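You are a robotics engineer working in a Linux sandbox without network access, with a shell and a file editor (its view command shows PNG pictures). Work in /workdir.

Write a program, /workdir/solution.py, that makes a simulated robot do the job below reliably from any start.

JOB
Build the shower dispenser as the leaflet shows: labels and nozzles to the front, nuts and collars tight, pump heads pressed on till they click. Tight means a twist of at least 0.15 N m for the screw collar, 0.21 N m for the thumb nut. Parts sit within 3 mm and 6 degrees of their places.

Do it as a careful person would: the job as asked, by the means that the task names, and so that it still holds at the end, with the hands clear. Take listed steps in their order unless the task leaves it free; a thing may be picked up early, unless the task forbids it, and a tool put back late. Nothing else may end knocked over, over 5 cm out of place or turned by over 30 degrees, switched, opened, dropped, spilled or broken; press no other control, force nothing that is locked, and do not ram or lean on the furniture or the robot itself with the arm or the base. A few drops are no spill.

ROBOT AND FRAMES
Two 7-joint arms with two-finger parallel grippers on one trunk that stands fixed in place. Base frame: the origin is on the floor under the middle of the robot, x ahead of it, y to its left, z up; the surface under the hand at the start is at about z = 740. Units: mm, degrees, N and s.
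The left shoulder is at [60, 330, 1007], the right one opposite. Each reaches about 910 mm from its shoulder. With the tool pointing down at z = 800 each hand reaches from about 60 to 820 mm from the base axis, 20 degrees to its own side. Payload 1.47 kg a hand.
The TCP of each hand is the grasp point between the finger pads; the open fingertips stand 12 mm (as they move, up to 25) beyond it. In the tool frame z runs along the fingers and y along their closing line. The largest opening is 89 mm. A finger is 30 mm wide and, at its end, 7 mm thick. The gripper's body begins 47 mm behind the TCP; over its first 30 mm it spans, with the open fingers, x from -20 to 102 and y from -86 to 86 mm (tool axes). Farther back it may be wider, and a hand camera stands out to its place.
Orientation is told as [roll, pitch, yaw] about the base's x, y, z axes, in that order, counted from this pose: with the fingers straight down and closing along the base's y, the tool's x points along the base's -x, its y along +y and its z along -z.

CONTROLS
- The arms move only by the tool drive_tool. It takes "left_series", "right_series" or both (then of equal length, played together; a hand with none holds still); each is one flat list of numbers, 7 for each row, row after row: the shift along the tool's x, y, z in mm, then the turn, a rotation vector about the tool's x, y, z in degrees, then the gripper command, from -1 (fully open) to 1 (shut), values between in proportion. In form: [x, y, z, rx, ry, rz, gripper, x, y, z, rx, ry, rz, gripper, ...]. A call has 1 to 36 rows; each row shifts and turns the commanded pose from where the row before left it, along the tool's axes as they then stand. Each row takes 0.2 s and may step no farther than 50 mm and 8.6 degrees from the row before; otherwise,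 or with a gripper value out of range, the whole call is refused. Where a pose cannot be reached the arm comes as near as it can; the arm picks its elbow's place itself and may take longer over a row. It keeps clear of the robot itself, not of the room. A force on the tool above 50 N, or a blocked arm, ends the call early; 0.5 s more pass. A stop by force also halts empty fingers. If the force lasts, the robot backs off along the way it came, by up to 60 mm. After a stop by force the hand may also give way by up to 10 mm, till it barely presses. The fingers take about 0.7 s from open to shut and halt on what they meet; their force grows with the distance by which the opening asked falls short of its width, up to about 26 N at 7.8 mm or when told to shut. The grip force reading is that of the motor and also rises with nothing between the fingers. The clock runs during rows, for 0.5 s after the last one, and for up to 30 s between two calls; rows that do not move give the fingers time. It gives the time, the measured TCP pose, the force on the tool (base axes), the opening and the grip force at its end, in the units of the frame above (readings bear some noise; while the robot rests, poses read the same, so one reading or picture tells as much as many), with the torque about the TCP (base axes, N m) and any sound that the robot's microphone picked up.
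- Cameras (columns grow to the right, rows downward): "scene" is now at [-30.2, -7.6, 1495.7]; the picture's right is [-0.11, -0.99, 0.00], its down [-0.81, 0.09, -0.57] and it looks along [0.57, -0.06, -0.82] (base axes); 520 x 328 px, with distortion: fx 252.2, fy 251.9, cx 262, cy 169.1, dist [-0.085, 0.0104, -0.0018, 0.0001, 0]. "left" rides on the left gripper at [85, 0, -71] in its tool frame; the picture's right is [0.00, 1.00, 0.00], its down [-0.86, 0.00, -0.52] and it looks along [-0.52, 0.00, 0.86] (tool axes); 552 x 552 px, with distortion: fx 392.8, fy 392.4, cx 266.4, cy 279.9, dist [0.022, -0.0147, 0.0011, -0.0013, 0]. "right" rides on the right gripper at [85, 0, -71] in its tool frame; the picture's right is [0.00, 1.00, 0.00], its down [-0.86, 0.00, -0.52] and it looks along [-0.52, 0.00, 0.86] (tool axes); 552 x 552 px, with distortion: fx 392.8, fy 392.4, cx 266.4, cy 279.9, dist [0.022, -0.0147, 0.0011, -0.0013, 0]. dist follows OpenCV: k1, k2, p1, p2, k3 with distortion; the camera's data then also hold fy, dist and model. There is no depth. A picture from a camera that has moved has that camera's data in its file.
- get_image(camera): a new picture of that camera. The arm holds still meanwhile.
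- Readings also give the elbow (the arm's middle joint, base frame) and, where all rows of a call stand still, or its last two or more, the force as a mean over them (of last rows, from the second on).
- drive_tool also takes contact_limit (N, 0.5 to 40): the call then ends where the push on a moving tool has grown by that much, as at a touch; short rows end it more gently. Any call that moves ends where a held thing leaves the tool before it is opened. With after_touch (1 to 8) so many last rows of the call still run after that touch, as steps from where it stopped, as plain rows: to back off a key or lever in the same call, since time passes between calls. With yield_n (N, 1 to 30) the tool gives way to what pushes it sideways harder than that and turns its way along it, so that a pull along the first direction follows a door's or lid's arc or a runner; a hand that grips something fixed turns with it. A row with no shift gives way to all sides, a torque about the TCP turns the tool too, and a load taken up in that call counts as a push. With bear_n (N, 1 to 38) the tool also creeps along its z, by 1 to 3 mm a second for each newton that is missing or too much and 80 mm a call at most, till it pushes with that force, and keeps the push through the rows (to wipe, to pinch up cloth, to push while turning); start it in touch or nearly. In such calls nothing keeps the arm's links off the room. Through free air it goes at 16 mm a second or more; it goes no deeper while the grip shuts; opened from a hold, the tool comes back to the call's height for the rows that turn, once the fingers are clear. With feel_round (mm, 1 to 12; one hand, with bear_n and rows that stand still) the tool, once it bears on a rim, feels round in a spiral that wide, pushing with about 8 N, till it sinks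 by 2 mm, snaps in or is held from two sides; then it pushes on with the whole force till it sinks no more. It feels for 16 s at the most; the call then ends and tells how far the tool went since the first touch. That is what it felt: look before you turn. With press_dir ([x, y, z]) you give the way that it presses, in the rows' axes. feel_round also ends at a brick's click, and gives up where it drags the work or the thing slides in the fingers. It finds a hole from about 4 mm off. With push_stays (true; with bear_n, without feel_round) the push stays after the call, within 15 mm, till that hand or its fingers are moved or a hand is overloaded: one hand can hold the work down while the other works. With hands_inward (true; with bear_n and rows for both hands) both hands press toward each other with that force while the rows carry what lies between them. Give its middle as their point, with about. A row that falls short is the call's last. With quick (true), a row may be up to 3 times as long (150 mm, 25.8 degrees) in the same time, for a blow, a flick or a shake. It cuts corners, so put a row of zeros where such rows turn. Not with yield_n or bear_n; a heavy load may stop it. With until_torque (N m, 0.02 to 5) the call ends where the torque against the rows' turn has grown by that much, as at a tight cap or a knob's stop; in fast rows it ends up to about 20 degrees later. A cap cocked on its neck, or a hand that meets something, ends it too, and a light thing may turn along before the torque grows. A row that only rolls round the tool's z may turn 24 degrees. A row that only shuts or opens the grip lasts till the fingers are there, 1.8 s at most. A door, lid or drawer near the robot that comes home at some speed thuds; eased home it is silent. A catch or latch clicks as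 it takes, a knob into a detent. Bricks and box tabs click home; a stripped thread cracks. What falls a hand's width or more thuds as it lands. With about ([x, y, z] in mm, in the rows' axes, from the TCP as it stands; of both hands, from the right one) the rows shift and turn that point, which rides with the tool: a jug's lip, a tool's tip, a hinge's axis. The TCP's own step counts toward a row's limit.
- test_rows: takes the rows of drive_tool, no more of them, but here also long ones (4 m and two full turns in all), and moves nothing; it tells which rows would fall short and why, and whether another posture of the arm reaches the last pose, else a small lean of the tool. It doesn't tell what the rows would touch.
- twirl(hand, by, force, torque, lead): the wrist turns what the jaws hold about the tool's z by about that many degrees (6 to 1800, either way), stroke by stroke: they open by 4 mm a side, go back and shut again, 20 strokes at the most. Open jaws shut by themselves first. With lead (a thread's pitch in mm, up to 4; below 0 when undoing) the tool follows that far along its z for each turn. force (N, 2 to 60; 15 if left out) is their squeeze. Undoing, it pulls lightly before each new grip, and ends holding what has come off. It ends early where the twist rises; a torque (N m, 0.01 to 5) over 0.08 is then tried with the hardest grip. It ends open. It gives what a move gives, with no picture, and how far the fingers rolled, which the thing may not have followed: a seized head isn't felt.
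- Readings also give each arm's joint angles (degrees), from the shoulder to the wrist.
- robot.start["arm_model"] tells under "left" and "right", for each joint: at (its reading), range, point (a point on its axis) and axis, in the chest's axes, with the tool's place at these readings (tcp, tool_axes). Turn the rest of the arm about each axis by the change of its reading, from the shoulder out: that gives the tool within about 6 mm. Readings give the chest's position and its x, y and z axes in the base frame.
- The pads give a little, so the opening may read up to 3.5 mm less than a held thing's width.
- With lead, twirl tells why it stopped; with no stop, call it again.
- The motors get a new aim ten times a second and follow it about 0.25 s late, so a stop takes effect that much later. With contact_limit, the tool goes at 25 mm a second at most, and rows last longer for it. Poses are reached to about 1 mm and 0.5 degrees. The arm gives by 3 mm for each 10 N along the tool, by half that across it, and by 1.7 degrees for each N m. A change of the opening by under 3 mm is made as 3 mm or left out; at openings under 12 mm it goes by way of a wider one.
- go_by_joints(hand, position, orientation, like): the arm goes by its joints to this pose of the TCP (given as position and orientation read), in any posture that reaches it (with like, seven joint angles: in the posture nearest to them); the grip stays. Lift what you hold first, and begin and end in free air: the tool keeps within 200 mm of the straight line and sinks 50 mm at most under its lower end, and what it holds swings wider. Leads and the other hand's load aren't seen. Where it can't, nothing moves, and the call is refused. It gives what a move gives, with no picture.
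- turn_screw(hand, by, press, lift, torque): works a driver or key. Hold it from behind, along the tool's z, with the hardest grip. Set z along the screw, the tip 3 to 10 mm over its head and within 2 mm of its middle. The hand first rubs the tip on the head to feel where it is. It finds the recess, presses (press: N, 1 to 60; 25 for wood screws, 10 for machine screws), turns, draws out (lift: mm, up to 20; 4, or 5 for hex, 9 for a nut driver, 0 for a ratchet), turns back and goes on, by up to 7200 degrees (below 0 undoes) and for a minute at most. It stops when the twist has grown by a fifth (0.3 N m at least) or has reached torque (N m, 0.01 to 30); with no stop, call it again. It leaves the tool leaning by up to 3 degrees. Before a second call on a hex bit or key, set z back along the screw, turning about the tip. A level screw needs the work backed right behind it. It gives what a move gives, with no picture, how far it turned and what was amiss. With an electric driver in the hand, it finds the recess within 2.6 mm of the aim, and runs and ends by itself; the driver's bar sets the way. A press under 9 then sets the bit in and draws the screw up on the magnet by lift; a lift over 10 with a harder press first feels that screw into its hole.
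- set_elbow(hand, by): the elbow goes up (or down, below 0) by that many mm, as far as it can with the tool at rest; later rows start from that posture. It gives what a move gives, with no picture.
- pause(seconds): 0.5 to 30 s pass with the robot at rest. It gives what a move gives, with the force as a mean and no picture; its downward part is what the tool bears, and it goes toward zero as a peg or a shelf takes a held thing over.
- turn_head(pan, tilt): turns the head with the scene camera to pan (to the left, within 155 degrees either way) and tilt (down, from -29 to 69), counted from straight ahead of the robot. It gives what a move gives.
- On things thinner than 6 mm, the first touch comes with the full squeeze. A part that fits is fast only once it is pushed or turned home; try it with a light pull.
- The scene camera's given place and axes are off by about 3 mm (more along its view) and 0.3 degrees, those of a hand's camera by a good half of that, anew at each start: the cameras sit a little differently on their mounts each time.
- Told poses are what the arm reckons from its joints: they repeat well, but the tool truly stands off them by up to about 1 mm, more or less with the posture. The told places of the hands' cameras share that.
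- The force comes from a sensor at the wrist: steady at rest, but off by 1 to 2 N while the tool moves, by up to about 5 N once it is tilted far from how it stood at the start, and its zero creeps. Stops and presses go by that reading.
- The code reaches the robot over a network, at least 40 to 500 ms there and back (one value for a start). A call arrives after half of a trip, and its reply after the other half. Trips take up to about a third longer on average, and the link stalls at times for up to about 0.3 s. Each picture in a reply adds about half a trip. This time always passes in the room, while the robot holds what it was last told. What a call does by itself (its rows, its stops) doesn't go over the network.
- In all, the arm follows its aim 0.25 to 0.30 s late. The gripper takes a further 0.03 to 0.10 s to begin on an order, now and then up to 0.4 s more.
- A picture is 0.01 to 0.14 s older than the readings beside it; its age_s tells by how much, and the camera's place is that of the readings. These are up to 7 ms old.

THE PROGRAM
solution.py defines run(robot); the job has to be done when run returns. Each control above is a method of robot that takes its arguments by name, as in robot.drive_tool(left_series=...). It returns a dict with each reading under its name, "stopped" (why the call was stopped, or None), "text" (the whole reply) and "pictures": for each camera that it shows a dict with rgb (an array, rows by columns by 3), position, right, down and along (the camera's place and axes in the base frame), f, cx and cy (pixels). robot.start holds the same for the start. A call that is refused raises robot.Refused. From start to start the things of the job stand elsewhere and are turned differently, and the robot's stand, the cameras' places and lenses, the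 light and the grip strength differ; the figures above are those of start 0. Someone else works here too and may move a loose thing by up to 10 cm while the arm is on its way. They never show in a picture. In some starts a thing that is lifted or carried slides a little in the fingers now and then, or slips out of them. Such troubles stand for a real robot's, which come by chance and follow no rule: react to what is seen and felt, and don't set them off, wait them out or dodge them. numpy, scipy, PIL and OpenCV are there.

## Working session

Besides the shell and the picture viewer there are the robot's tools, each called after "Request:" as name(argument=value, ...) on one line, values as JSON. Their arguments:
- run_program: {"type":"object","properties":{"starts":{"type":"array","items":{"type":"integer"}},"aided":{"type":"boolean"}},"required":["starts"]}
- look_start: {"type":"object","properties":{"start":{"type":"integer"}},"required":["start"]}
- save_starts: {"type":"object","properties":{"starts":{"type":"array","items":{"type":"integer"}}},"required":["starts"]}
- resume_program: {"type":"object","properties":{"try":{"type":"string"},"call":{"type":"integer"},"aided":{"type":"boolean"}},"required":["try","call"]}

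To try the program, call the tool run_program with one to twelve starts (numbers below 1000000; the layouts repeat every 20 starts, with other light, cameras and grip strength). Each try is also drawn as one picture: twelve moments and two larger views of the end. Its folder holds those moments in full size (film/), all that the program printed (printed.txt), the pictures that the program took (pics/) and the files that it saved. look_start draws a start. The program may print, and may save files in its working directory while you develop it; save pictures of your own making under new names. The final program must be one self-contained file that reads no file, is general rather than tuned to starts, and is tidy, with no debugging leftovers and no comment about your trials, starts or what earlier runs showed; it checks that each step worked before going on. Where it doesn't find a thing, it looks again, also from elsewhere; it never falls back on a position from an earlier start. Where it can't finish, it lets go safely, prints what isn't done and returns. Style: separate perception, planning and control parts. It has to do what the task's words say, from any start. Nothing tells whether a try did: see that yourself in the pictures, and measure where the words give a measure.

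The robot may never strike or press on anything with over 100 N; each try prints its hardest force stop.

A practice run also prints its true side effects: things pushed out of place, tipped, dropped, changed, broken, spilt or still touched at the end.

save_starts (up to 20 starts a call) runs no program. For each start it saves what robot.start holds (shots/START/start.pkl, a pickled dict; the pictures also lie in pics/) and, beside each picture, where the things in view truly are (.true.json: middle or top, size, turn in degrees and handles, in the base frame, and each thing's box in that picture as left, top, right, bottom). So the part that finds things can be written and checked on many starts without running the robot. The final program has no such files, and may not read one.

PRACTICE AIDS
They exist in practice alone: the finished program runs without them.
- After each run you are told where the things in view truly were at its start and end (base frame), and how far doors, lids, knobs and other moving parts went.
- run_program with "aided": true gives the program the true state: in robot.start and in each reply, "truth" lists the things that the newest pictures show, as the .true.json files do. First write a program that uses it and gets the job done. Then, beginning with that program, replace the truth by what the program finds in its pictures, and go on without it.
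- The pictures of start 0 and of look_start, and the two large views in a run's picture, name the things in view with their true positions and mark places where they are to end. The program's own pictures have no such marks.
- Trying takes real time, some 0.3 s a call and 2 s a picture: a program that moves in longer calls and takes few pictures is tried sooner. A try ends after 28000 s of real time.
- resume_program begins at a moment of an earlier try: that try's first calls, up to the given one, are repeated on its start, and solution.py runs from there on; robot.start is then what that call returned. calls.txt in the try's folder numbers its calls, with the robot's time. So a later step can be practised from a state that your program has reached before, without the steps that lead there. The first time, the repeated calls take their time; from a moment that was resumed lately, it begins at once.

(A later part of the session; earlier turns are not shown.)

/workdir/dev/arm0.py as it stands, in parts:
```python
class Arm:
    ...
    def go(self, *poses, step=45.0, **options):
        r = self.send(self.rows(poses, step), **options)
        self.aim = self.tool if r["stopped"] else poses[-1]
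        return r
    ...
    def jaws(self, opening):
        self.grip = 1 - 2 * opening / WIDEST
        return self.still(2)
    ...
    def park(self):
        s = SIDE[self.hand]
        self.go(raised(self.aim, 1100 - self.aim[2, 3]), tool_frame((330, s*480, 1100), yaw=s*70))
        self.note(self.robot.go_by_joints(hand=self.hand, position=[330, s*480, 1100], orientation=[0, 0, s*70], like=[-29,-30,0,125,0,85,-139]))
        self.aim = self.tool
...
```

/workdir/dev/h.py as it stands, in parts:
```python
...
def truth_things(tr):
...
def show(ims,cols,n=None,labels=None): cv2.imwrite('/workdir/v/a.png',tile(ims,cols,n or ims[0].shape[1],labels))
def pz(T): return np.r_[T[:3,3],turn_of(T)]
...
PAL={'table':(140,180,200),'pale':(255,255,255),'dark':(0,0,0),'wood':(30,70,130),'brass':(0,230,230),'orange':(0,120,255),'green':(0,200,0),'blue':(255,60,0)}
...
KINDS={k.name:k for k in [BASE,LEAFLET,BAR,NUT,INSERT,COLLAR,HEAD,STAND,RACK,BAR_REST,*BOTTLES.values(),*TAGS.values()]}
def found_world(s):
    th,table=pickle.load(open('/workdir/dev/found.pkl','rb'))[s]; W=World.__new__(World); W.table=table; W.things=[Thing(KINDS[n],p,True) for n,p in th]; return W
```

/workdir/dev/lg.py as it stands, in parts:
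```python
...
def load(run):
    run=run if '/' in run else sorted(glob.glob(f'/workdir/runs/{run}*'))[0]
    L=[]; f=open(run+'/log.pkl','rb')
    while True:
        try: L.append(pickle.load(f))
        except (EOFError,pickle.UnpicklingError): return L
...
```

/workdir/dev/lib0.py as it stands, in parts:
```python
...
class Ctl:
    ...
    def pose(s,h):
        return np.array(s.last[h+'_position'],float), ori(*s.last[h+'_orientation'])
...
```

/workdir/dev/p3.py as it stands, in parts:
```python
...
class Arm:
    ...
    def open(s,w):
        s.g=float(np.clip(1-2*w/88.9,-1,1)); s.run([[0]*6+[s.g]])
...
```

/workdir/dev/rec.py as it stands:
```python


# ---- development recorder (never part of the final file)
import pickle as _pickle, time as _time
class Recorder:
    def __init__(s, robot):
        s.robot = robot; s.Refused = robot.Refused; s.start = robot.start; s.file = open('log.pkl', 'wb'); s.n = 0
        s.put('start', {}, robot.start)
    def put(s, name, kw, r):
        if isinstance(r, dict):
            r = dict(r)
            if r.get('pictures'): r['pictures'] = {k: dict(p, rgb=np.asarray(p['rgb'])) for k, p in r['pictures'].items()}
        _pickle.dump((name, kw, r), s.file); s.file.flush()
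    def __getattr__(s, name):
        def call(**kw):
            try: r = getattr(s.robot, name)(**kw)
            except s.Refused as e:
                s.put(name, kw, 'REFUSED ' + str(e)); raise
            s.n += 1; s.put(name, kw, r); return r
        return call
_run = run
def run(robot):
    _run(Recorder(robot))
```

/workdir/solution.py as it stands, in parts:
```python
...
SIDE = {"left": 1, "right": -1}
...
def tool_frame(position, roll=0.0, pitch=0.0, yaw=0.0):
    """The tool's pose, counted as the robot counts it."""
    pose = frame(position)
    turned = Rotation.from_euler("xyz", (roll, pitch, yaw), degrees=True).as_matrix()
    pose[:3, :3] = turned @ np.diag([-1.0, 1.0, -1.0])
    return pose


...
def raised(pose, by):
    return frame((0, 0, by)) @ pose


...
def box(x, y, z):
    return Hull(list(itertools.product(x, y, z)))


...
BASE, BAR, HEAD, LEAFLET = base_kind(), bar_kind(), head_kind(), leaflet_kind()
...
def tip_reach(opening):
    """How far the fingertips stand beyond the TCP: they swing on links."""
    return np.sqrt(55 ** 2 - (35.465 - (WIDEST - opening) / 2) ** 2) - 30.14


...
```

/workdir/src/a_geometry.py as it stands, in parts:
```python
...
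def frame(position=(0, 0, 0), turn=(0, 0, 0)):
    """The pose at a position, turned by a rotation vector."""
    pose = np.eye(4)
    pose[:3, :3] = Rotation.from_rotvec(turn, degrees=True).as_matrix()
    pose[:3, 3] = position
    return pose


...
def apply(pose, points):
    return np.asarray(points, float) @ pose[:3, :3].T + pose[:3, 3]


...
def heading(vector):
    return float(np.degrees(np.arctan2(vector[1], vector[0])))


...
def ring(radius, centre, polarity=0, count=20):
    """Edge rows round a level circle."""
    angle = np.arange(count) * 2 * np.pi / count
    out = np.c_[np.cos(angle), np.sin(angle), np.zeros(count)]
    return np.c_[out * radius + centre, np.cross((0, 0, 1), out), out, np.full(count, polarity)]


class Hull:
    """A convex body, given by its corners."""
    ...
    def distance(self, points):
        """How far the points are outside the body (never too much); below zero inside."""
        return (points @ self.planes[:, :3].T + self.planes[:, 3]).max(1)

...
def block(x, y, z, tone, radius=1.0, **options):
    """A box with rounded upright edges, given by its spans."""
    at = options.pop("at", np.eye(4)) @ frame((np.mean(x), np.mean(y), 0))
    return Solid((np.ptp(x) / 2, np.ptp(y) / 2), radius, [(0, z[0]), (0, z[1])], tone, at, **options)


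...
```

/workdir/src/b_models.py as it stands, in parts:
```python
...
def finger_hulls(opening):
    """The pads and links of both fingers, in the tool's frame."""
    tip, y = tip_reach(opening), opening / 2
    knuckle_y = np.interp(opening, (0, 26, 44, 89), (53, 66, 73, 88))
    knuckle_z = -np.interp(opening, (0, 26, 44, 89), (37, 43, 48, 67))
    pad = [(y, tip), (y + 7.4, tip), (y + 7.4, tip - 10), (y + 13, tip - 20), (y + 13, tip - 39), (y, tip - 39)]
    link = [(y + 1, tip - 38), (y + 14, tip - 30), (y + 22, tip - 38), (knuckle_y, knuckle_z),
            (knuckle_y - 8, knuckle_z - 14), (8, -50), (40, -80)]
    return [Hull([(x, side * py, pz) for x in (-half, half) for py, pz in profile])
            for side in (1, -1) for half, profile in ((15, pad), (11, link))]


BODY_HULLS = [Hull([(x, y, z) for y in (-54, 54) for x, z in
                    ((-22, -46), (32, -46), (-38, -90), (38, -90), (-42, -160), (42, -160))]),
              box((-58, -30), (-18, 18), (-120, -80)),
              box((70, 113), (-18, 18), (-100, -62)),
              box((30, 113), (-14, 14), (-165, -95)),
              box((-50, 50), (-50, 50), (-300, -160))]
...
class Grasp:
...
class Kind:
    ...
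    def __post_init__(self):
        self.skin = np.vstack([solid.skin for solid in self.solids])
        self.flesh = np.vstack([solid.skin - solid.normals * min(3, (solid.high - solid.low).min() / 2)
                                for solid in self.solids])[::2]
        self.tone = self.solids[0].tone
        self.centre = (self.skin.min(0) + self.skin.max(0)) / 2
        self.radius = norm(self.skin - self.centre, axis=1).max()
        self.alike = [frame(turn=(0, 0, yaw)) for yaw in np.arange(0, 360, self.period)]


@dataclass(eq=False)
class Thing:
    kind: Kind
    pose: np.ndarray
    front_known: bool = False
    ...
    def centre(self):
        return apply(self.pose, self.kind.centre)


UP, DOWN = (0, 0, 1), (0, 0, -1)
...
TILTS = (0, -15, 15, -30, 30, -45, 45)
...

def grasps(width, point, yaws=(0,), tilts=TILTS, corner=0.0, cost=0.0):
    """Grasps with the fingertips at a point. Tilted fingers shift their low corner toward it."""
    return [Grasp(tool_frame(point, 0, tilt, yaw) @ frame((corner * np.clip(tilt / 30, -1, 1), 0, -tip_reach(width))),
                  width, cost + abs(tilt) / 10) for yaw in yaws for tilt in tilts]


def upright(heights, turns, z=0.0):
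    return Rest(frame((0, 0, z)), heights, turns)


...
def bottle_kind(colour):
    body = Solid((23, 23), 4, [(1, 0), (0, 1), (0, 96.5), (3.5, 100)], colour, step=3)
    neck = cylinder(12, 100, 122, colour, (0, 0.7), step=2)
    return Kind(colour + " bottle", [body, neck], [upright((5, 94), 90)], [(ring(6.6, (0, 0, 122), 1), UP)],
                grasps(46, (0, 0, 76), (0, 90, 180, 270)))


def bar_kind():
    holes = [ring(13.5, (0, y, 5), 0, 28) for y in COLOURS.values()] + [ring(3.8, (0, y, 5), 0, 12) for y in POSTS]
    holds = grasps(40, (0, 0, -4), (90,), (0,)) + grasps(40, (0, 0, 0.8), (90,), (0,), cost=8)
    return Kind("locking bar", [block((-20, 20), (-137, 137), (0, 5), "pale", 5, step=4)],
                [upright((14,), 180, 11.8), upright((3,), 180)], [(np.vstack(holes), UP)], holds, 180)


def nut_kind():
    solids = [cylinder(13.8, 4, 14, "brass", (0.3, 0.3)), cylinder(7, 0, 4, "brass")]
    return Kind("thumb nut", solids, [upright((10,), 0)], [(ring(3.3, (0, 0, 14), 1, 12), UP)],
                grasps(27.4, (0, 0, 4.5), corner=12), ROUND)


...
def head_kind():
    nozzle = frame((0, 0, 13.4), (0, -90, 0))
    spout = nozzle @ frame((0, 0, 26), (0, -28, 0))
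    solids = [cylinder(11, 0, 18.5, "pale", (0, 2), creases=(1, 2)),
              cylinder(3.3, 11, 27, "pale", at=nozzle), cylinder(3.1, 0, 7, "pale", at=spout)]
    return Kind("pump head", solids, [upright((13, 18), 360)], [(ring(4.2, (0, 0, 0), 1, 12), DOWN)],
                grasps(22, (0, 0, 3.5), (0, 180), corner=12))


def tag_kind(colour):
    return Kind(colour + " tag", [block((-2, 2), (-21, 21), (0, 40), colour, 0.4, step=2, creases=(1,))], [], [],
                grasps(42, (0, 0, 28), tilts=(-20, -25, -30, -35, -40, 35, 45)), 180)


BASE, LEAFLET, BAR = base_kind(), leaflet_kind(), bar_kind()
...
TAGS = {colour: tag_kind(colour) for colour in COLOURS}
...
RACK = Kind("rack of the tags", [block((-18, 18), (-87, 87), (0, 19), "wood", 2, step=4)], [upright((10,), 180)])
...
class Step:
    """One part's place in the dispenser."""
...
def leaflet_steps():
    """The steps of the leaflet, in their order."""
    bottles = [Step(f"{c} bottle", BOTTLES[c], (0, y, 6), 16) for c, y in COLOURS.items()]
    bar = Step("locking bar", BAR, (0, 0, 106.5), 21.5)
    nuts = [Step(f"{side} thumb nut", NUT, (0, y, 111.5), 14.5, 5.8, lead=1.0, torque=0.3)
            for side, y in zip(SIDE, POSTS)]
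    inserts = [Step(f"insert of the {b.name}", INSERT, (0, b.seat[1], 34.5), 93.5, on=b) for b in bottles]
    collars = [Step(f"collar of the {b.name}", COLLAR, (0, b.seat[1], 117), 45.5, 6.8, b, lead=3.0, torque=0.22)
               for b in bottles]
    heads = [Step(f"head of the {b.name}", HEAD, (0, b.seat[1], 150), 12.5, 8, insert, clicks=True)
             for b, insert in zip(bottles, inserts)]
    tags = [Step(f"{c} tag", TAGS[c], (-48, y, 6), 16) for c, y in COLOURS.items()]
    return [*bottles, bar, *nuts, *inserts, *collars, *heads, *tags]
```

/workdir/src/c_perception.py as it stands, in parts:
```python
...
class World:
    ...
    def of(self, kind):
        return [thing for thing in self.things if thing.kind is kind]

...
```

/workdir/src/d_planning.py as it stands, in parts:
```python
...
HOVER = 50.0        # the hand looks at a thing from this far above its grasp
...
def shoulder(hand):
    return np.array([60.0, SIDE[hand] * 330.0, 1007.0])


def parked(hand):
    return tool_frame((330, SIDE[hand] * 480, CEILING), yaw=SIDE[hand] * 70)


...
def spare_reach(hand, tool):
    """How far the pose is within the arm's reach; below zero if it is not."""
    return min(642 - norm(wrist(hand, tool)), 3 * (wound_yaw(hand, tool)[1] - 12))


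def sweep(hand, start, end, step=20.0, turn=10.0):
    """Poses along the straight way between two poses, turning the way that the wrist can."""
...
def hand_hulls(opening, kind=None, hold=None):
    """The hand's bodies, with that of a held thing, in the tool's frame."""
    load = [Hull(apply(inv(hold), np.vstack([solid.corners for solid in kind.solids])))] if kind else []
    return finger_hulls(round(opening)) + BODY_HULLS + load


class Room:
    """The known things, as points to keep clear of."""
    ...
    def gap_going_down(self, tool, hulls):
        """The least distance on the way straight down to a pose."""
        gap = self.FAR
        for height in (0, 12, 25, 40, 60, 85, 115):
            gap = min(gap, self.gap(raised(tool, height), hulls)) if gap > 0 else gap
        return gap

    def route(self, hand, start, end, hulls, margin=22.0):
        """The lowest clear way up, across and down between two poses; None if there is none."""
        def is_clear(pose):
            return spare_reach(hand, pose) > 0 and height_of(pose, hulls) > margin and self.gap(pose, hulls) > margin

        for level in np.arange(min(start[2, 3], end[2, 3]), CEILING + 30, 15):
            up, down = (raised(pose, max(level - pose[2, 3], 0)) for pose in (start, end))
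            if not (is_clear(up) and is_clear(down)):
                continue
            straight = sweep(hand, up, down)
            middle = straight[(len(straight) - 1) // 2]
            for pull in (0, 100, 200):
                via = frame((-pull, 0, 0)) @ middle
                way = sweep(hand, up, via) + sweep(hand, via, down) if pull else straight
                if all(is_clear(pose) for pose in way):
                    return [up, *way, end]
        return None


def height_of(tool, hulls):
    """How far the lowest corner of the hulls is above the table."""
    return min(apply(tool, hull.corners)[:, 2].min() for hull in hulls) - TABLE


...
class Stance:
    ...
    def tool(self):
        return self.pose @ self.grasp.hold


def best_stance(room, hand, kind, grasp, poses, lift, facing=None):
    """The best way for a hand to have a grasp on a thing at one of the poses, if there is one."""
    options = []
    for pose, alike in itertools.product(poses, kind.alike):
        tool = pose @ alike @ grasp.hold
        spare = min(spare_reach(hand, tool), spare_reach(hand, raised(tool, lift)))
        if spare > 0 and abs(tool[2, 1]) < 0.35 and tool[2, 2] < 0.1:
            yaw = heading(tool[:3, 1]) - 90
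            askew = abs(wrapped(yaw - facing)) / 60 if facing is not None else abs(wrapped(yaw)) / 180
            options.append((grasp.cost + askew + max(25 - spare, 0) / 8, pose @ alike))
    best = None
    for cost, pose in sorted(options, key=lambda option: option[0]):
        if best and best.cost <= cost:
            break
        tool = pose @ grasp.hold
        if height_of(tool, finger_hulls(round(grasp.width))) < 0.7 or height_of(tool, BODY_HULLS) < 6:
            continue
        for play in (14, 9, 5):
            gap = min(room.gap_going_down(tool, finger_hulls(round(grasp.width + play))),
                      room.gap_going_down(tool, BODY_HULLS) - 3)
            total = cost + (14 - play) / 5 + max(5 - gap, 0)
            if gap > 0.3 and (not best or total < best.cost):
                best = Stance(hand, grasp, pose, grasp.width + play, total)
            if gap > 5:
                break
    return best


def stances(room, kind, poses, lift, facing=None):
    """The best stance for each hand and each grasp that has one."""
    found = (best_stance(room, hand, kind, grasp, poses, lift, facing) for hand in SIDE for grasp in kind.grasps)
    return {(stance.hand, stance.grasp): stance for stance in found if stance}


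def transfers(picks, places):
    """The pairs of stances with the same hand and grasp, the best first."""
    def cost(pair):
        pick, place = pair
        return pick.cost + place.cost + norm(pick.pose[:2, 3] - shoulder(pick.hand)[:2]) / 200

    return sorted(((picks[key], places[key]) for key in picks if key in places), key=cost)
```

```bash
cd /workdir; cat >> dev/h.py <<'EOF'

def topview(things,centre,half=150,n=470,tools=()):
    im=np.full((n,n,3),225,np.uint8); k=n/2/half
    def P(p): return np.int32(np.c_[n/2-(p[:,1]-centre[1])*k,n/2-(p[:,0]-centre[0])*k])
    S=sorted([(apply(t.pose,s.corners),s.tone) for t in things for s in t.kind.solids],key=lambda a:a[0][:,2].max())
    for c,tone in S:
        h=cv2.convexHull(P(c)); cv2.fillConvexPoly(im,h,PAL.get(tone,(150,150,150)) if tone!='dark' else (70,70,70)); cv2.polylines(im,[h],True,(0,0,0),1)
    for T,hulls in tools:
        for h in hulls: cv2.polylines(im,[cv2.convexHull(P(apply(T,h.corners)))],True,(0,0,255),1)
    return im
EOF
cat > dev/t2.py <<'EOF'
exec(open('/workdir/dev/h.py').read())
ims=[];lab=[]
for s in (1,3,5,6,7,8,12,14,16,17):
    W=found_world(s); base=W.of(BASE)[0]; used=[]
    for st in leaflet_steps():
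        if st.kind is HEAD: break
        th=[t for t in W.of(st.kind) if t not in used][0]; th.pose=base.pose@frame(st.seat); used.append(th)
    for th in W.of(HEAD):
        room=Room([t for t in W.things if t is not th])
        if len(stances(room,HEAD,[th.pose],50))<3:
            ims.append(topview(W.things,th.centre,130,380,[(th.pose@HEAD.grasps[0].hold,hand_hulls(31)[:7])])); lab.append(f'{s} {th.centre[:2].round()}')
show(ims,5,380,lab)
EOF
OMP_NUM_THREADS=1 python3 dev/t2.py
```

```text
(no output)
```

View /workdir/v/a.png

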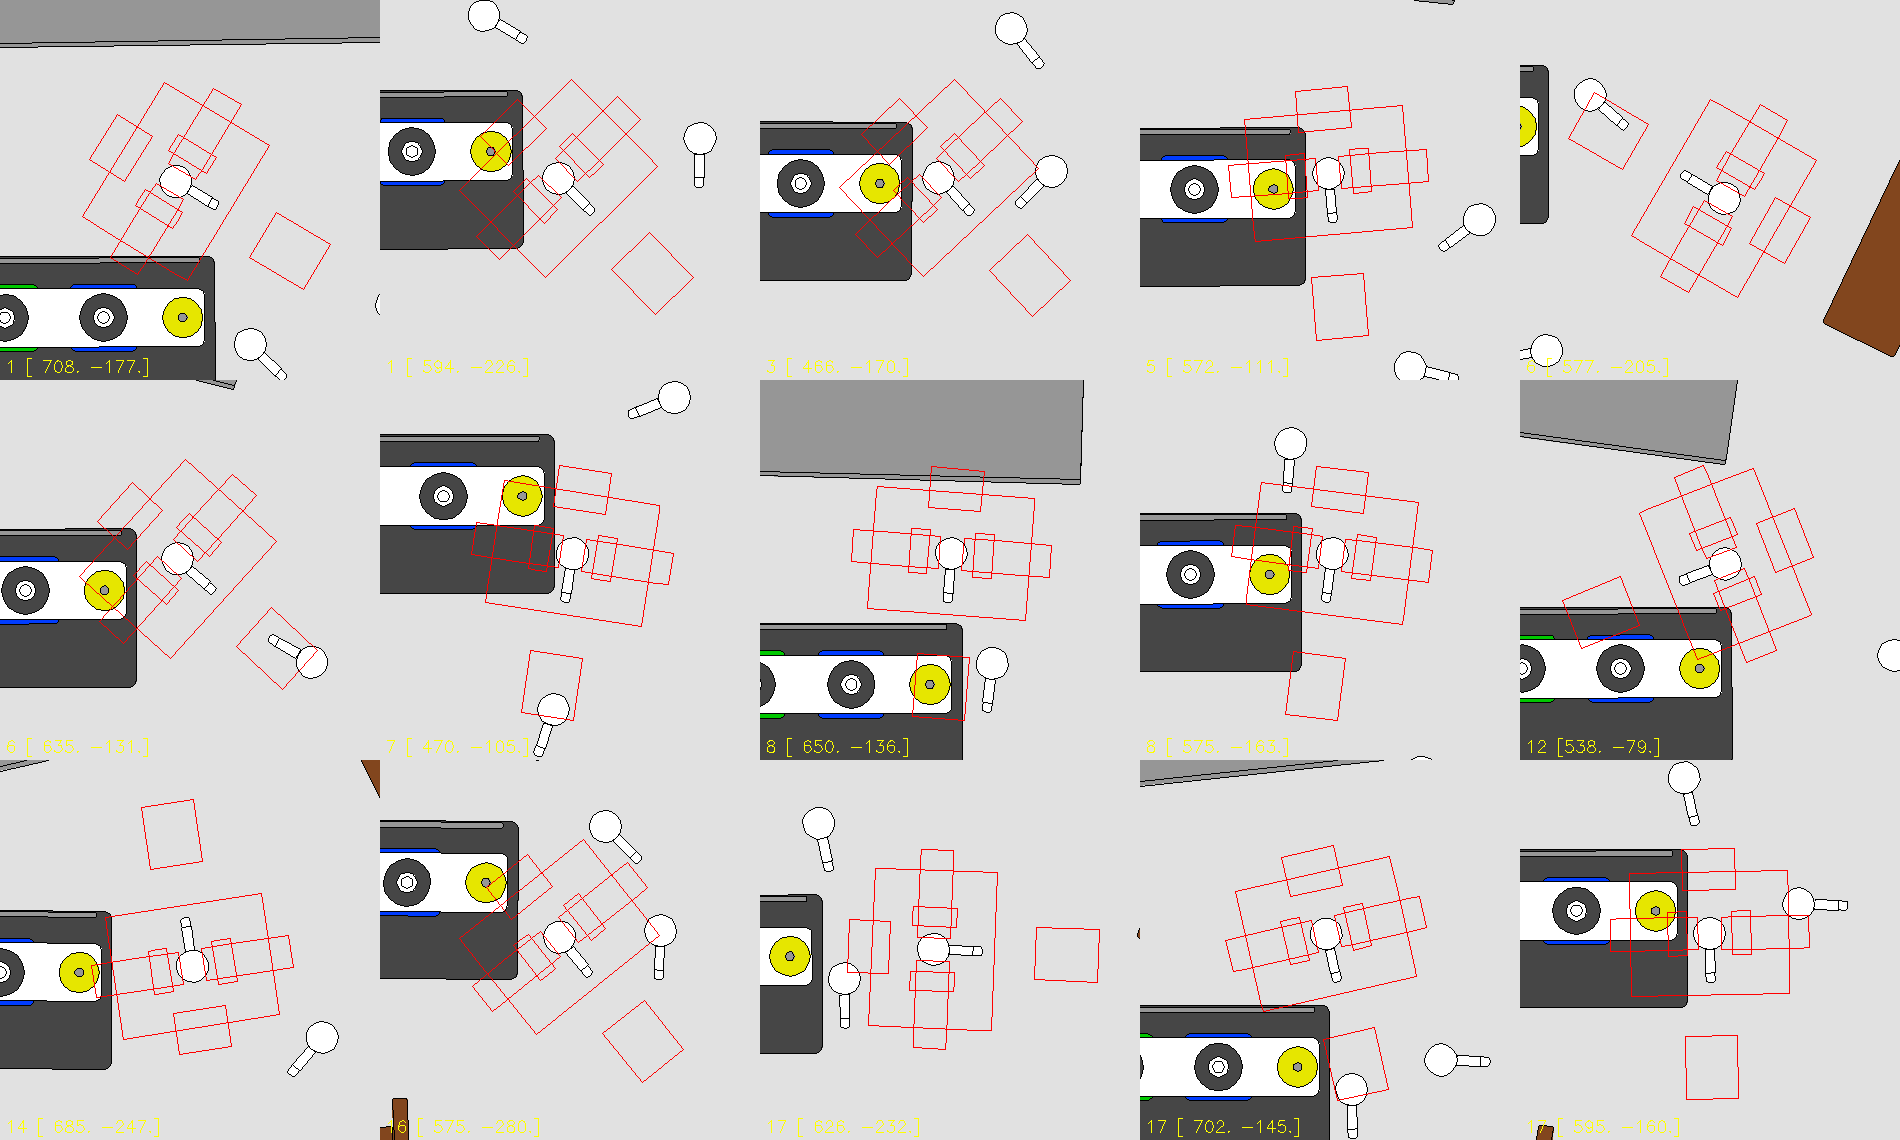

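```bash
cd /workdir; cat > dev/e9.py <<'EOF'
def run(robot):
    A={h:Arm(robot,h) for h in SIDE}
    for a in A.values(): a.park()
    a=A['right']; 
    a.go(tool_frame((470,-40,900),yaw=-90)); a.jaws(46); w=a.opening; print(w,tip_reach(w))
    for d in (1.5,3,6,9,12,15,18,20.5):
        z=762-d+tip_reach(w)
        a.go(tool_frame((504.2-w/2-20,-40,z),yaw=-90)); a.go(tool_frame((504.2-w/2,-40,z),yaw=-90),step=1,contact_limit=4)
        print(d,'thickness',round(504.2-a.tool[0,3]-w/2,1),'depth',round(762-a.tool[2,3]+tip_reach(w),1),a.force, a.opening)
        a.go(frame((-8,0,0))@a.aim)
    # the back wall, from behind (top 808, back face 611.5)
    a.go(raised(a.aim,150)); a.go(tool_frame((611.5+w/2+32,-50,900),yaw=-90))
    for d in (10,20,25,30,35,40):
        z=808-d+tip_reach(w)
        a.go(tool_frame((611.5+w/2+32,-50,z),yaw=-90)); a.go(tool_frame((611.5+w/2,-50,z),yaw=-90),step=1,contact_limit=4)
        print(d,'thickness',round(a.tool[0,3]-611.5-w/2,1),'depth',round(808-a.tool[2,3]+tip_reach(w),1),a.force)
        a.go(frame((8,0,0))@a.aim)
    a.go(raised(a.aim,150))
    # across the finger's width
    a.go(tool_frame((470,-40,900),yaw=-10)); a.go(tool_frame((470,-40,900),yaw=0))
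    for d in (3,10,19):
        z=762-d+tip_reach(w)
        a.go(tool_frame((480,-40,z))); a.go(tool_frame((495,-40,z)),step=1,contact_limit=4); print(d,'half',round(504.2-a.tool[0,3],1)); a.go(frame((-8,0,0))@a.aim)
    a.go(raised(a.aim,150))
EOF
cat src/a_*.py src/b_*.py src/c_*.py dev/arm0.py dev/e9.py dev/rec.py > solution.py
```

```text
(no output)
```

Request:
run_program(starts=[0])

```text
start 0: the program ran to its end; ended at 137 s after 63 calls; force stops 0; side effects: none; picture: runs/017_start0/film.png
truly, at the start (base frame, mm): shampoo refill bottle middle [564.0, 248.0, 801.0], turned 118.0 degrees; pump insert middle [480.0, -484.0, 815.0], turned -68.0 degrees; shampoo tag middle [385.0, 242.0, 765.0], turned -70.0 degrees; conditioner refill bottle middle [544.0, 386.0, 801.0], turned -34.0 degrees; pump insert middle [531.0, -463.0, 815.0], turned -68.0 degrees; conditioner tag middle [348.0, 345.0, 765.0], turned -70.0 degrees; body wash refill bottle middle [616.0, 148.0, 801.0], turned -172.0 degrees; pump insert middle [582.0, -443.0, 815.0], turned -68.0 degrees; body wash tag middle [367.0, 293.0, 765.0], turned -70.0 degrees; locking bar middle [369.0, -5.0, 754.0], turned -102.0 degrees; screw collar middle [456.0, -172.0, 748.0], turned -98.0 degrees; pump head middle [541.0, -263.0, 749.0], turned -34.0 degrees; screw collar middle [346.0, -274.0, 748.0], turned -59.0 degrees; pump head middle [496.0, -355.0, 749.0], turned 66.0 degrees; screw collar middle [420.0, -341.0, 748.0], turned 122.0 degrees; pump head middle [349.0, -195.0, 749.0], turned -23.0 degrees
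truly, at the end (base frame, mm): shampoo refill bottle middle [564.0, 248.0, 801.0], turned 118.0 degrees; pump insert middle [480.0, -484.0, 815.0], turned -68.0 degrees; shampoo tag middle [385.0, 242.0, 765.0], turned -70.0 degrees; conditioner refill bottle middle [544.0, 386.0, 801.0], turned -34.0 degrees; pump insert middle [531.0, -463.0, 815.0], turned -68.0 degrees; conditioner tag middle [348.0, 345.0, 765.0], turned -70.0 degrees; body wash refill bottle middle [616.0, 148.0, 801.0], turned -172.0 degrees; pump insert middle [582.0, -443.0, 815.0], turned -68.0 degrees; body wash tag middle [367.0, 293.0, 765.0], turned -70.0 degrees; locking bar middle [369.0, -5.0, 754.0], turned -102.0 degrees; screw collar middle [456.0, -172.0, 748.0], turned -98.0 degrees; pump head middle [541.0, -263.0, 749.0], turned -34.0 degrees; screw collar middle [346.0, -274.0, 748.0], turned -59.0 degrees; pump head middle [496.0, -355.0, 749.0], turned 66.0 degrees; screw collar middle [420.0, -341.0, 748.0], turned 122.0 degrees; pump head middle [349.0, -195.0, 749.0], turned -23.0 degrees
45.5 23.1096457734697
1.5 thickness 1.2 depth -0.2 [-0.9  0.2  2.2] 45.5
3 thickness 1.6 depth 1.7 [-1.5 -1.1  1.1] 45.5
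6 thickness 2.4 depth 5.5 [-2.7  0.5 -1.4] 45.5
9 thickness 3.8 depth 7.4 [-1.8  0.3  0.6] 45.5
12 thickness 12.4 depth 12.5 [-2.4 -0.6  0.5] 45.2
15 thickness 13.3 depth 15.5 [-1.7 -0.2  0. ] 45.2
18 thickness 13.3 depth 18.0 [-1.3 -0.2 -0.1] 45.2
20.5 thickness 13.1 depth 20.5 [-0.8  0.1 -0.1] 45.5
10 thickness 5.1 depth 9.7 [ 2.  -0.6  1. ]
20 thickness 16.5 depth 19.4 [ 2.3  0.3 -0.6]
25 thickness 16.8 depth 25.1 [ 1.3 -0.1 -0.4]
30 thickness 16.5 depth 29.8 [ 1.4  0.1 -0.4]
35 thickness 16.5 depth 35.9 [ 1.3  0.  -0.6]
40 thickness 16.6 depth 40.1 [ 1.5  0.3 -0.5]
3 half 14.2
10 half 14.3
19 half 14.3
```

```bash
cd /workdir; python3 - <<'EOF'
p='/workdir/src/b_models.py'; s=open(p).read()
i=s.index('    pad = [(y, tip)'); j=s.index('BODY_HULLS = ')
s=s[:i]+'''    link = [(y + 1, tip - 38), (y + 15, tip - 32), (y + 20, tip - 40), (knuckle_y, knuckle_z),
            (knuckle_y - 8, knuckle_z - 14), (8, -50), (40, -80)]
    hulls = []
    for side in (1, -1):
        hulls += [box((-15, 15), (side * y, side * (y + 7)), (tip - 11, tip)),
                  box((-15, 15), (side * y, side * (y + 15)), (tip - 40, tip - 10.5)),
                  Hull([(x, side * ly, lz) for x in (-11, 11) for ly, lz in link])]
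    return hulls


'''+s[j:]
i=s.index('def grasps('); j=s.index('def upright(')
s=s[:i]+'''def grasps(width, point, yaws=(0,), tilts=TILTS, shifts=(0, -6, 6, -12, 12), cost=0.0):
    """Grasps with the fingertips at a point, or shifted along their width, and tilted about it."""
    found = []
    for yaw, tilt, shift in itertools.product(yaws, tilts, shifts):
        off_middle = abs(shift - 8 * np.sin(np.radians(tilt)))
        if off_middle < 10:
            hold = tool_frame(point, 0, tilt, yaw) @ frame((shift, 0, -tip_reach(width)))
            found.append(Grasp(hold, width, cost + abs(tilt) / 8 + off_middle / 3))
    return found


'''+s[j:]
s=s.replace("        self.alike = [","""        self.grasps = sorted(filter(self.allows, self.grasps), key=lambda grasp: grasp.cost)
        self.alike = [""")
s=s.replace("""for yaw in np.arange(0, 360, self.period)]
""","""for yaw in np.arange(0, 360, self.period)]

    def allows(self, grasp):
        \"\"\"Whether the hand touches the thing with its pads alone.\"\"\"
        points = apply(inv(grasp.hold), self.skin)
        return all(hull.distance(points).min() > 0 for hull in finger_hulls(round(grasp.width + 1.5)) + BODY_HULLS)
""")
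s=s.replace(", corner=12)",")")
s=s.replace("grasps(46, (0, 0, 76), (0, 90, 180, 270))","grasps(46, (0, 0, 76), (0, 90, 180, 270), shifts=(0, -8, 8))")
s=s.replace("holds = grasps(40, (0, 0, -4), (90,), (0,)) + grasps(40, (0, 0, 0.8), (90,), (0,), cost=8)",
 "holds = grasps(40, (0, 0, -4), (90,), (0,), (0,)) + grasps(40, (0, 0, 1), (90,), TILTS[:5], (0,), cost=6)")
s=s.replace('''    return Kind("pump head", solids, [upright((13, 18), 360)], [(ring(4.2, (0, 0, 0), 1, 12), DOWN)],
                grasps(22, (0, 0, 3.5), (0, 180)))''','''    holds = (grasps(22, (0, 0, 3.5), (0, 180)) + grasps(22, (0, 0, 3.5), (-15, 15, 165, 195), cost=1.5)
             + grasps(44.6, (-11.3, 0, 3.5), (90, 270), cost=10))
    return Kind("pump head", solids, [upright((13, 18), 360)], [(ring(4.2, (0, 0, 0), 1, 12), DOWN)], holds)''')
s=s.replace('''    return Kind(colour + " tag", [block((-2, 2), (-21, 21), (0, 40), colour, 0.4, step=2, creases=(1,))], [], [],
                grasps(42, (0, 0, 28), tilts=(-20, -25, -30, -35, -40, 35, 45)), 180)''','''    plate = block((-2, 2), (-21, 21), (0, 40), colour, 0.4, step=2, creases=(1,))
    holds = [grasp for z in (26, 30.5) for grasp in grasps(42, (0, 0, z), (0,), (-25, -32, -40, 45), (0, -6), z - 26)]
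    return Kind(colour + " tag", [plate], [], [], holds, 180)''')
s=s.replace('bar = Step("locking bar", BAR, (0, 0, 106.5), 21.5)','bar = Step("locking bar", BAR, (0, 0, 106.5), 21.5, 6)')
open(p,'w').write(s)

p='/workdir/src/d_planning.py'; s=open(p).read()
i=s.index('def stances(')
s=s[:i]+'''def transfers(room, thing, goals, lift, facing=None):
    """The ways to take a thing to one of the goals, as pairs of stances, the best first."""
    waiting = []
    for grasp in thing.kind.grasps:
        while waiting and waiting[0][0] < grasp.cost + 3:
            yield waiting.pop(0)[1:]
        for hand in SIDE:
            pick = best_stance(room, hand, thing.kind, grasp, [thing.pose], HOVER)
            place = pick and best_stance(room, hand, thing.kind, grasp, goals, lift, facing)
            if place:
                far = norm(thing.pose[:2, 3] - shoulder(hand)[:2]) / 300
                waiting.append((grasp.cost + pick.cost + place.cost + far, pick, place))
        waiting.sort(key=lambda entry: entry[0])
    yield from (entry[1:] for entry in waiting)
'''
s=s.replace("options.append((grasp.cost + askew","options.append((askew")
s=s.replace('''        """The lowest clear way up, across and down between two poses; None if there is none."""''','''        """The corners of the lowest clear way up, across and down; None if there is none."""''')
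i=s.index('            straight = sweep(hand, up, down)'); j=s.index('def height_of(')
s=s[:i]+'''            straight = sweep(hand, up, down)
            middle = straight[(len(straight) - 1) // 2]
            for pull in (0, 100, 200):
                via = frame((-pull, 0, 0)) @ middle
                if all(is_clear(pose) for pose in sweep(hand, up, via) + sweep(hand, via, down)):
                    return [up, via, down, end]
        return None


'''+s[j:]
open(p,'w').write(s)
EOF
cat > dev/t3.py <<'EOF'
exec(open('/workdir/dev/h.py').read())
print({k.name:len(k.grasps) for k in KINDS.values()})
def one(s):
    W=found_world(s); base=W.of(BASE)[0]; out=f'{s:2d} '; t0=time.time(); done=[]
    T=truth_things(pickle.load(open('dev/set.pkl','rb'))[s]['truth']); r=W.of(RACK)[0]
    W.things=[t for t in W.things if 'tag' not in t.kind.name]+[Thing(TAGS[c],r.pose@frame((0,y,5))) for c,y in (('orange',-55),('blue',0),('green',55))]
    for st in leaflet_steps():
        seat=base.pose@frame(st.seat); best=None; C=[t for t in W.of(st.kind) if t not in done]
        for th in C:
            room=Room([t for t in W.things if t is not th])
            for pick,place in itertools.islice(transfers(room,th,[raised(seat,st.loose)],min(st.entry,50)+25,heading(base.pose[:2,0])),25):
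                hl=hand_hulls(pick.grasp.width,st.kind,pick.grasp.hold)
                r=room.route(pick.hand,pick.tool,raised(place.tool,st.entry-st.loose+25),hl)
                r0=room.route(pick.hand,parked(pick.hand),raised(pick.tool,HOVER),hand_hulls(pick.opening))
                c=pick.cost+place.cost+pick.grasp.cost
                if r and r0:
                    if not best or c<best[0]: best=(c,th,pick,place,r)
                    break
        if best is None: out+=f' {st.name}!!'; th=C[0]
        else:
            c,th,pick,place,r=best; tilt=np.degrees(np.arcsin(pick.tool[2,0]))
            out+=f' {pick.hand[0]}{c:.0f}'+(f'/{tilt:.0f}' if abs(tilt)>1 else '')+('N' if st.kind is HEAD and pick.grasp.width>30 else '')
        th.pose=seat; done.append(th)
    return out+f' {time.time()-t0:.0f}s'
from multiprocessing import Pool
for r in Pool(2).map(one,range(20)): print(r)
EOF
time OMP_NUM_THREADS=1 python3 dev/t3.py
```

```text
{'base': 0, 'leaflet': 0, 'locking bar': 6, 'thumb nut': 23, 'pump insert': 19, 'screw collar': 23, 'pump head': 184, 'stand of the inserts': 0, 'rack of the tags': 0, 'rest of the bar': 0, 'orange bottle': 60, 'green bottle': 60, 'blue bottle': 60, 'orange tag': 14, 'green tag': 14, 'blue tag': 14}
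 0  l2 l2 l4/15 r2 r0 r3 r0 r0 r0 r0 r0 r0 r0 r1 r3 l14/-32 l15/-32 l6/-32 9s
 1  l2 l4/15 l7/-15 r2 l0 r0 r1 r0 r0 r0 r0 r5 r3 r5 head of the blue bottle!! l14/-32 l15/-32 l6/-32 10s
 2  l2 l2 l4 r2 l0 r0 r0 r0 r0 r0 r0 r0 r0 r0 r4 l14/-32 l15/-32 l6/-32 6s
 3  l2 l2 l2 l2 r0 l0 r0 r0 r0 r0 r0 r0 r0 r0 head of the blue bottle!! l15/-32 l15/-32 l6/-32 8s
 4  l2 l2 l2 l2 l0 l0 r0 r0 r0 l0 r0 r0 r0 l0 r0 l14/-32 l15/-32 l6/-32 6s
 5  l2 l2 l2 l2 l0 r0 r3/-15 r0 r0 l0 r0 r0 l0 r0 head of the blue bottle!! l14/-32 l15/-32 l6/-32 7s
 6  l2 l2 l2 l2 l2 l9/45 r3/-15 r3/-15 r0 l0 l0 r0 l0 r3 head of the blue bottle!! l14/-32 l15/-32 l6/-32 9s
 7  l2 l2 l2 l2 l0 l0 r0 r0 r0 r0 r0 r0 r0 r2 head of the blue bottle!! l14/-32 l15/-32 l6/-32 6s
 8  l2 l2 l2 l2 l0 l1 r0 r0 r0 r0 r0 r0 r0 head of the green bottle!! head of the blue bottle!! l14/-32 l15/-32 l6/-32 9s
 9  l2 l2 l2 l2 r0 l0 r0 r0 r0 r0 r0 r0 l0 r2 l8/-30 l15/-32 l15/-32 l6/-32 9s
10  l2 l2 l2 l2 r0 l4 r0 r0 r0 r0 r0 r0 l0 r1 r3 l14/-32 l15/-32 l7/-32 6s
11  l4 l2 l2 l2 l0 r1 r0 r0 r0 r0 r0 r0 r0 r0 r3/15 l14/-32 l15/-32 l6/-32 6s
12  l2 l2 l2 l2 r0 r2 r0 r0 r0 r0 r0 r3 r0 r3 r10 l14/-32 l15/-32 l6/-32 10s
13  l2 r2 l2 r2 l0 r0 r0 r0 r0 r0 r0 r0 l0 r0 r5 l14/-32 l16/-32 l6/-32 7s
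14  l2 l5/-15 l11/30 r2 l3 r0 r3/-15 r3/-15 r5/-30 l3 r1 r0 r5/-15 r2 r14N l14/-32 l15/-32 l6/-32 11s
15  l2 r2 l2 r2 r0 l7/-15 r0 r0 r0 r0 r0 r0 r0 r2 r9/-30 l15/-32 l15/-32 l7/-32 10s
16  l2 l4/-15 r5/15 r2 r0 r2 r0 r0 r3/-15 r0 r0 r0 r0 r3 head of the blue bottle!! l14/-32 l15/-32 l6/-32 9s
17  l4/-15 green bottle!! l4/15 l2 l0 r0 r3/-15 r0 r3/-15 l0 r0 r0 r5 r4 r24/45N l14/-32 l15/-32 l6/-32 10s
18  l2 l2 l2 l2 l0 r0 r3/-15 r0 r0 l0 r0 r0 l0 r1 r2 l14/-32 l16/-32 l7/-32 6s
19  l2 l2 l2 r2 r0 r0 r0 r0 r0 r0 r0 r0 r0 r0 r7/-15 l14/-32 l15/-32 l6/-32 9s
real	1m27.717s
user	2m40.353s
sys	0m1.920s
```

```bash
cd /workdir; cat > dev/t2.py <<'EOF'
exec(open('/workdir/dev/h.py').read())
for s in (1,3,5,6,7,8,16,17):
  for built in (0,1):
    W=found_world(s); base=W.of(BASE)[0]; used=[]
    for st in leaflet_steps():
        if st.kind is HEAD or not built: break
        th=[t for t in W.of(st.kind) if t not in used][0]; th.pose=base.pose@frame(st.seat); used.append(th)
    for th in W.of(HEAD):
        loc=inv(base.pose)@th.pose
        if abs(loc[1,3])>180 or abs(loc[0,3])>110: continue
        room=Room([t for t in W.things if t is not th]); R=[]
        for g in HEAD.grasps:
            tool=th.pose@g.hold
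            if height_of(tool, finger_hulls(round(g.width))) < 0.7 or height_of(tool, BODY_HULLS) < 6: continue
            gf=room.gap_going_down(tool,finger_hulls(round(g.width+5))); gb=room.gap_going_down(tool,BODY_HULLS)
            R.append((round(min(gf,gb-3),1),round(gf,1),round(gb,1),round(heading(g.hold[:3,1])-90),round(np.degrees(np.arcsin(g.hold[2,0]))),[round(spare_reach(h,tool)) for h in SIDE]))
        print(s,built,pz(loc)[[0,1,5]].round(),[tuple(map(lambda v:v if isinstance(v,list) else float(v),r)) for r in sorted(R,reverse=True)[:3]])
EOF
OMP_NUM_THREADS=1 python3 dev/t2.py
```

```text
1 0 [  93. -117.   59.] [(16.5, 22.7, 19.5, 90.0, 0.0, [-110, 48]), (12.8, 16.7, 15.8, 90.0, 0.0, [-104, 53]), (12.1, 12.1, 18.2, -15.0, 30.0, [-133, -75])]
1 0 [ -18. -168.   45.] [(-0.6, -0.6, 2.4, -180.0, 0.0, [-53, 165]), (-1.6, -1.6, 3.1, -180.0, 0.0, [-53, 170]), (-1.9, -1.9, 28.3, 15.0, -30.0, [-96, 142])]
1 1 [  93. -117.   59.] [(12.1, 12.1, 18.2, -15.0, 30.0, [-133, -75]), (8.0, 22.7, 11.0, 90.0, 0.0, [-110, 48]), (6.9, 6.9, 14.7, -90.0, 30.0, [-239, -47])]
1 1 [ -18. -168.   45.] [(-1.9, -1.9, 20.7, 15.0, -30.0, [-96, 142]), (-2.6, -2.6, 13.0, -15.0, -30.0, [-31, 34]), (-2.8, -2.8, 17.7, 0.0, -30.0, [-64, 89])]
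3 0 [   4. -162.   43.] [(-1.5, -1.5, 22.2, -165.0, 45.0, [-12, 335]), (-1.5, -1.5, 6.3, -165.0, 15.0, [51, 320]), (-1.5, -1.5, 3.4, 15.0, -15.0, [53, 88])]
3 1 [   4. -162.   43.] [(-1.5, -1.5, 15.1, -165.0, 45.0, [-12, 335]), (-1.9, -1.9, 14.4, -90.0, 45.0, [-131, 113]), (-2.2, -2.2, 10.1, 15.0, -30.0, [22, 109])]
5 0 [  11. -160.    5.] [(-1.2, -1.2, 18.4, -90.0, 45.0, [-113, 185]), (-1.7, -1.7, 18.2, 90.0, -30.0, [-58, 186]), (-2.1, -0.2, 0.9, 90.0, -15.0, [-7, 177])]
5 1 [  11. -160.    5.] [(-1.2, -1.2, 17.7, -90.0, 45.0, [-113, 185]), (-1.7, -1.7, 11.7, 90.0, -30.0, [-58, 186]), (-2.4, -2.4, 1.7, -195.0, -30.0, [-86, 33])]
6 0 [  22. -172.   48.] [(2.0, 2.0, 6.3, 90.0, 0.0, [-25, 107]), (2.0, 2.0, 6.3, -90.0, 0.0, [-26, 107]), (-0.7, -0.7, 6.3, 90.0, 0.0, [-19, 110])]
6 1 [  22. -172.   48.] [(-2.5, -2.5, 3.8, 90.0, -15.0, [-80, 79]), (-4.7, -2.5, -1.7, -90.0, 15.0, [-80, 79]), (-5.5, 2.0, -2.5, 90.0, 0.0, [-25, 107])]
7 0 [ -39. -156.   -9.] [(1.5, 5.1, 4.5, 90.0, 0.0, [116, 123]), (-0.6, 5.1, 2.4, -90.0, 0.0, [116, 254]), (-0.6, -0.6, 5.4, -165.0, 0.0, [115, 247])]
7 1 [ -39. -156.   -9.] [(-9.8, 5.1, -6.8, 90.0, 0.0, [116, 123]), (-10.3, -0.6, -7.3, 15.0, 0.0, [115, 30]), (-11.3, 5.1, -8.3, -90.0, 0.0, [116, 254])]
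8 0 [  90. -137.   -5.] [(6.6, 14.1, 9.6, 15.0, 15.0, [-85, -16]), (5.0, 17.0, 8.0, -165.0, 15.0, [-6, 142]), (4.2, 19.8, 7.2, -180.0, 15.0, [4, 138])]
8 0 [  14. -165.   -7.] [(-1.3, -1.3, 8.2, -90.0, 15.0, [-32, 199]), (-2.0, -2.0, 5.2, 0.0, 30.0, [-116, 25]), (-2.0, -2.0, 5.2, -180.0, -30.0, [-116, 42])]
8 1 [  90. -137.   -5.] [(-3.7, 22.8, -0.7, -195.0, 0.0, [-37, 91]), (-3.7, -3.7, 4.4, 90.0, 0.0, [-30, 95]), (-3.7, -3.7, 4.4, 90.0, -15.0, [-69, 117])]
8 1 [  14. -165.   -7.] [(-2.0, -2.0, 4.1, -180.0, -30.0, [-116, 42]), (-3.1, -3.1, 8.2, -195.0, -30.0, [-132, 58]), (-3.1, -3.1, 2.4, -15.0, 30.0, [-132, 58])]
16 0 [ -37. -173.   39.] [(4.0, 4.0, 10.9, 90.0, 0.0, [-87, 197]), (4.0, 4.0, 10.9, -90.0, 0.0, [-87, 133]), (0.7, 4.1, 3.7, 15.0, 0.0, [-82, 108])]
16 1 [ -37. -173.   39.] [(-0.0, -0.0, 27.5, 15.0, -30.0, [-119, 141]), (-0.0, -0.0, 9.7, 90.0, -30.0, [-215, 119]), (-0.0, -0.0, 6.1, -165.0, 30.0, [-119, 262])]
17 0 [  91. -142.   13.] [(27.0, 30.0, 30.0, -195.0, 0.0, [-93, 33]), (23.7, 30.0, 26.7, -195.0, 0.0, [-88, 39]), (19.6, 19.6, 26.5, -15.0, 30.0, [-202, -91])]
17 0 [ -15. -159.    1.] [(-0.9, -0.9, 22.9, -90.0, 45.0, [-157, 176]), (-1.6, 5.6, 1.4, 90.0, 0.0, [-11, 158]), (-1.6, -1.6, 15.9, -180.0, 45.0, [92, 284])]
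17 1 [  91. -142.   13.] [(18.6, 19.6, 21.6, -15.0, 30.0, [-202, -91]), (17.1, 19.1, 20.1, -195.0, -15.0, [-139, -20]), (16.4, 30.0, 19.4, -195.0, 0.0, [-93, 33])]
17 1 [ -15. -159.    1.] [(-0.9, -0.9, 16.5, -90.0, 45.0, [-157, 176]), (-1.6, -1.6, 8.0, -180.0, 45.0, [92, 284]), (-1.6, -1.6, 2.0, 0.0, -30.0, [65, 26])]
```

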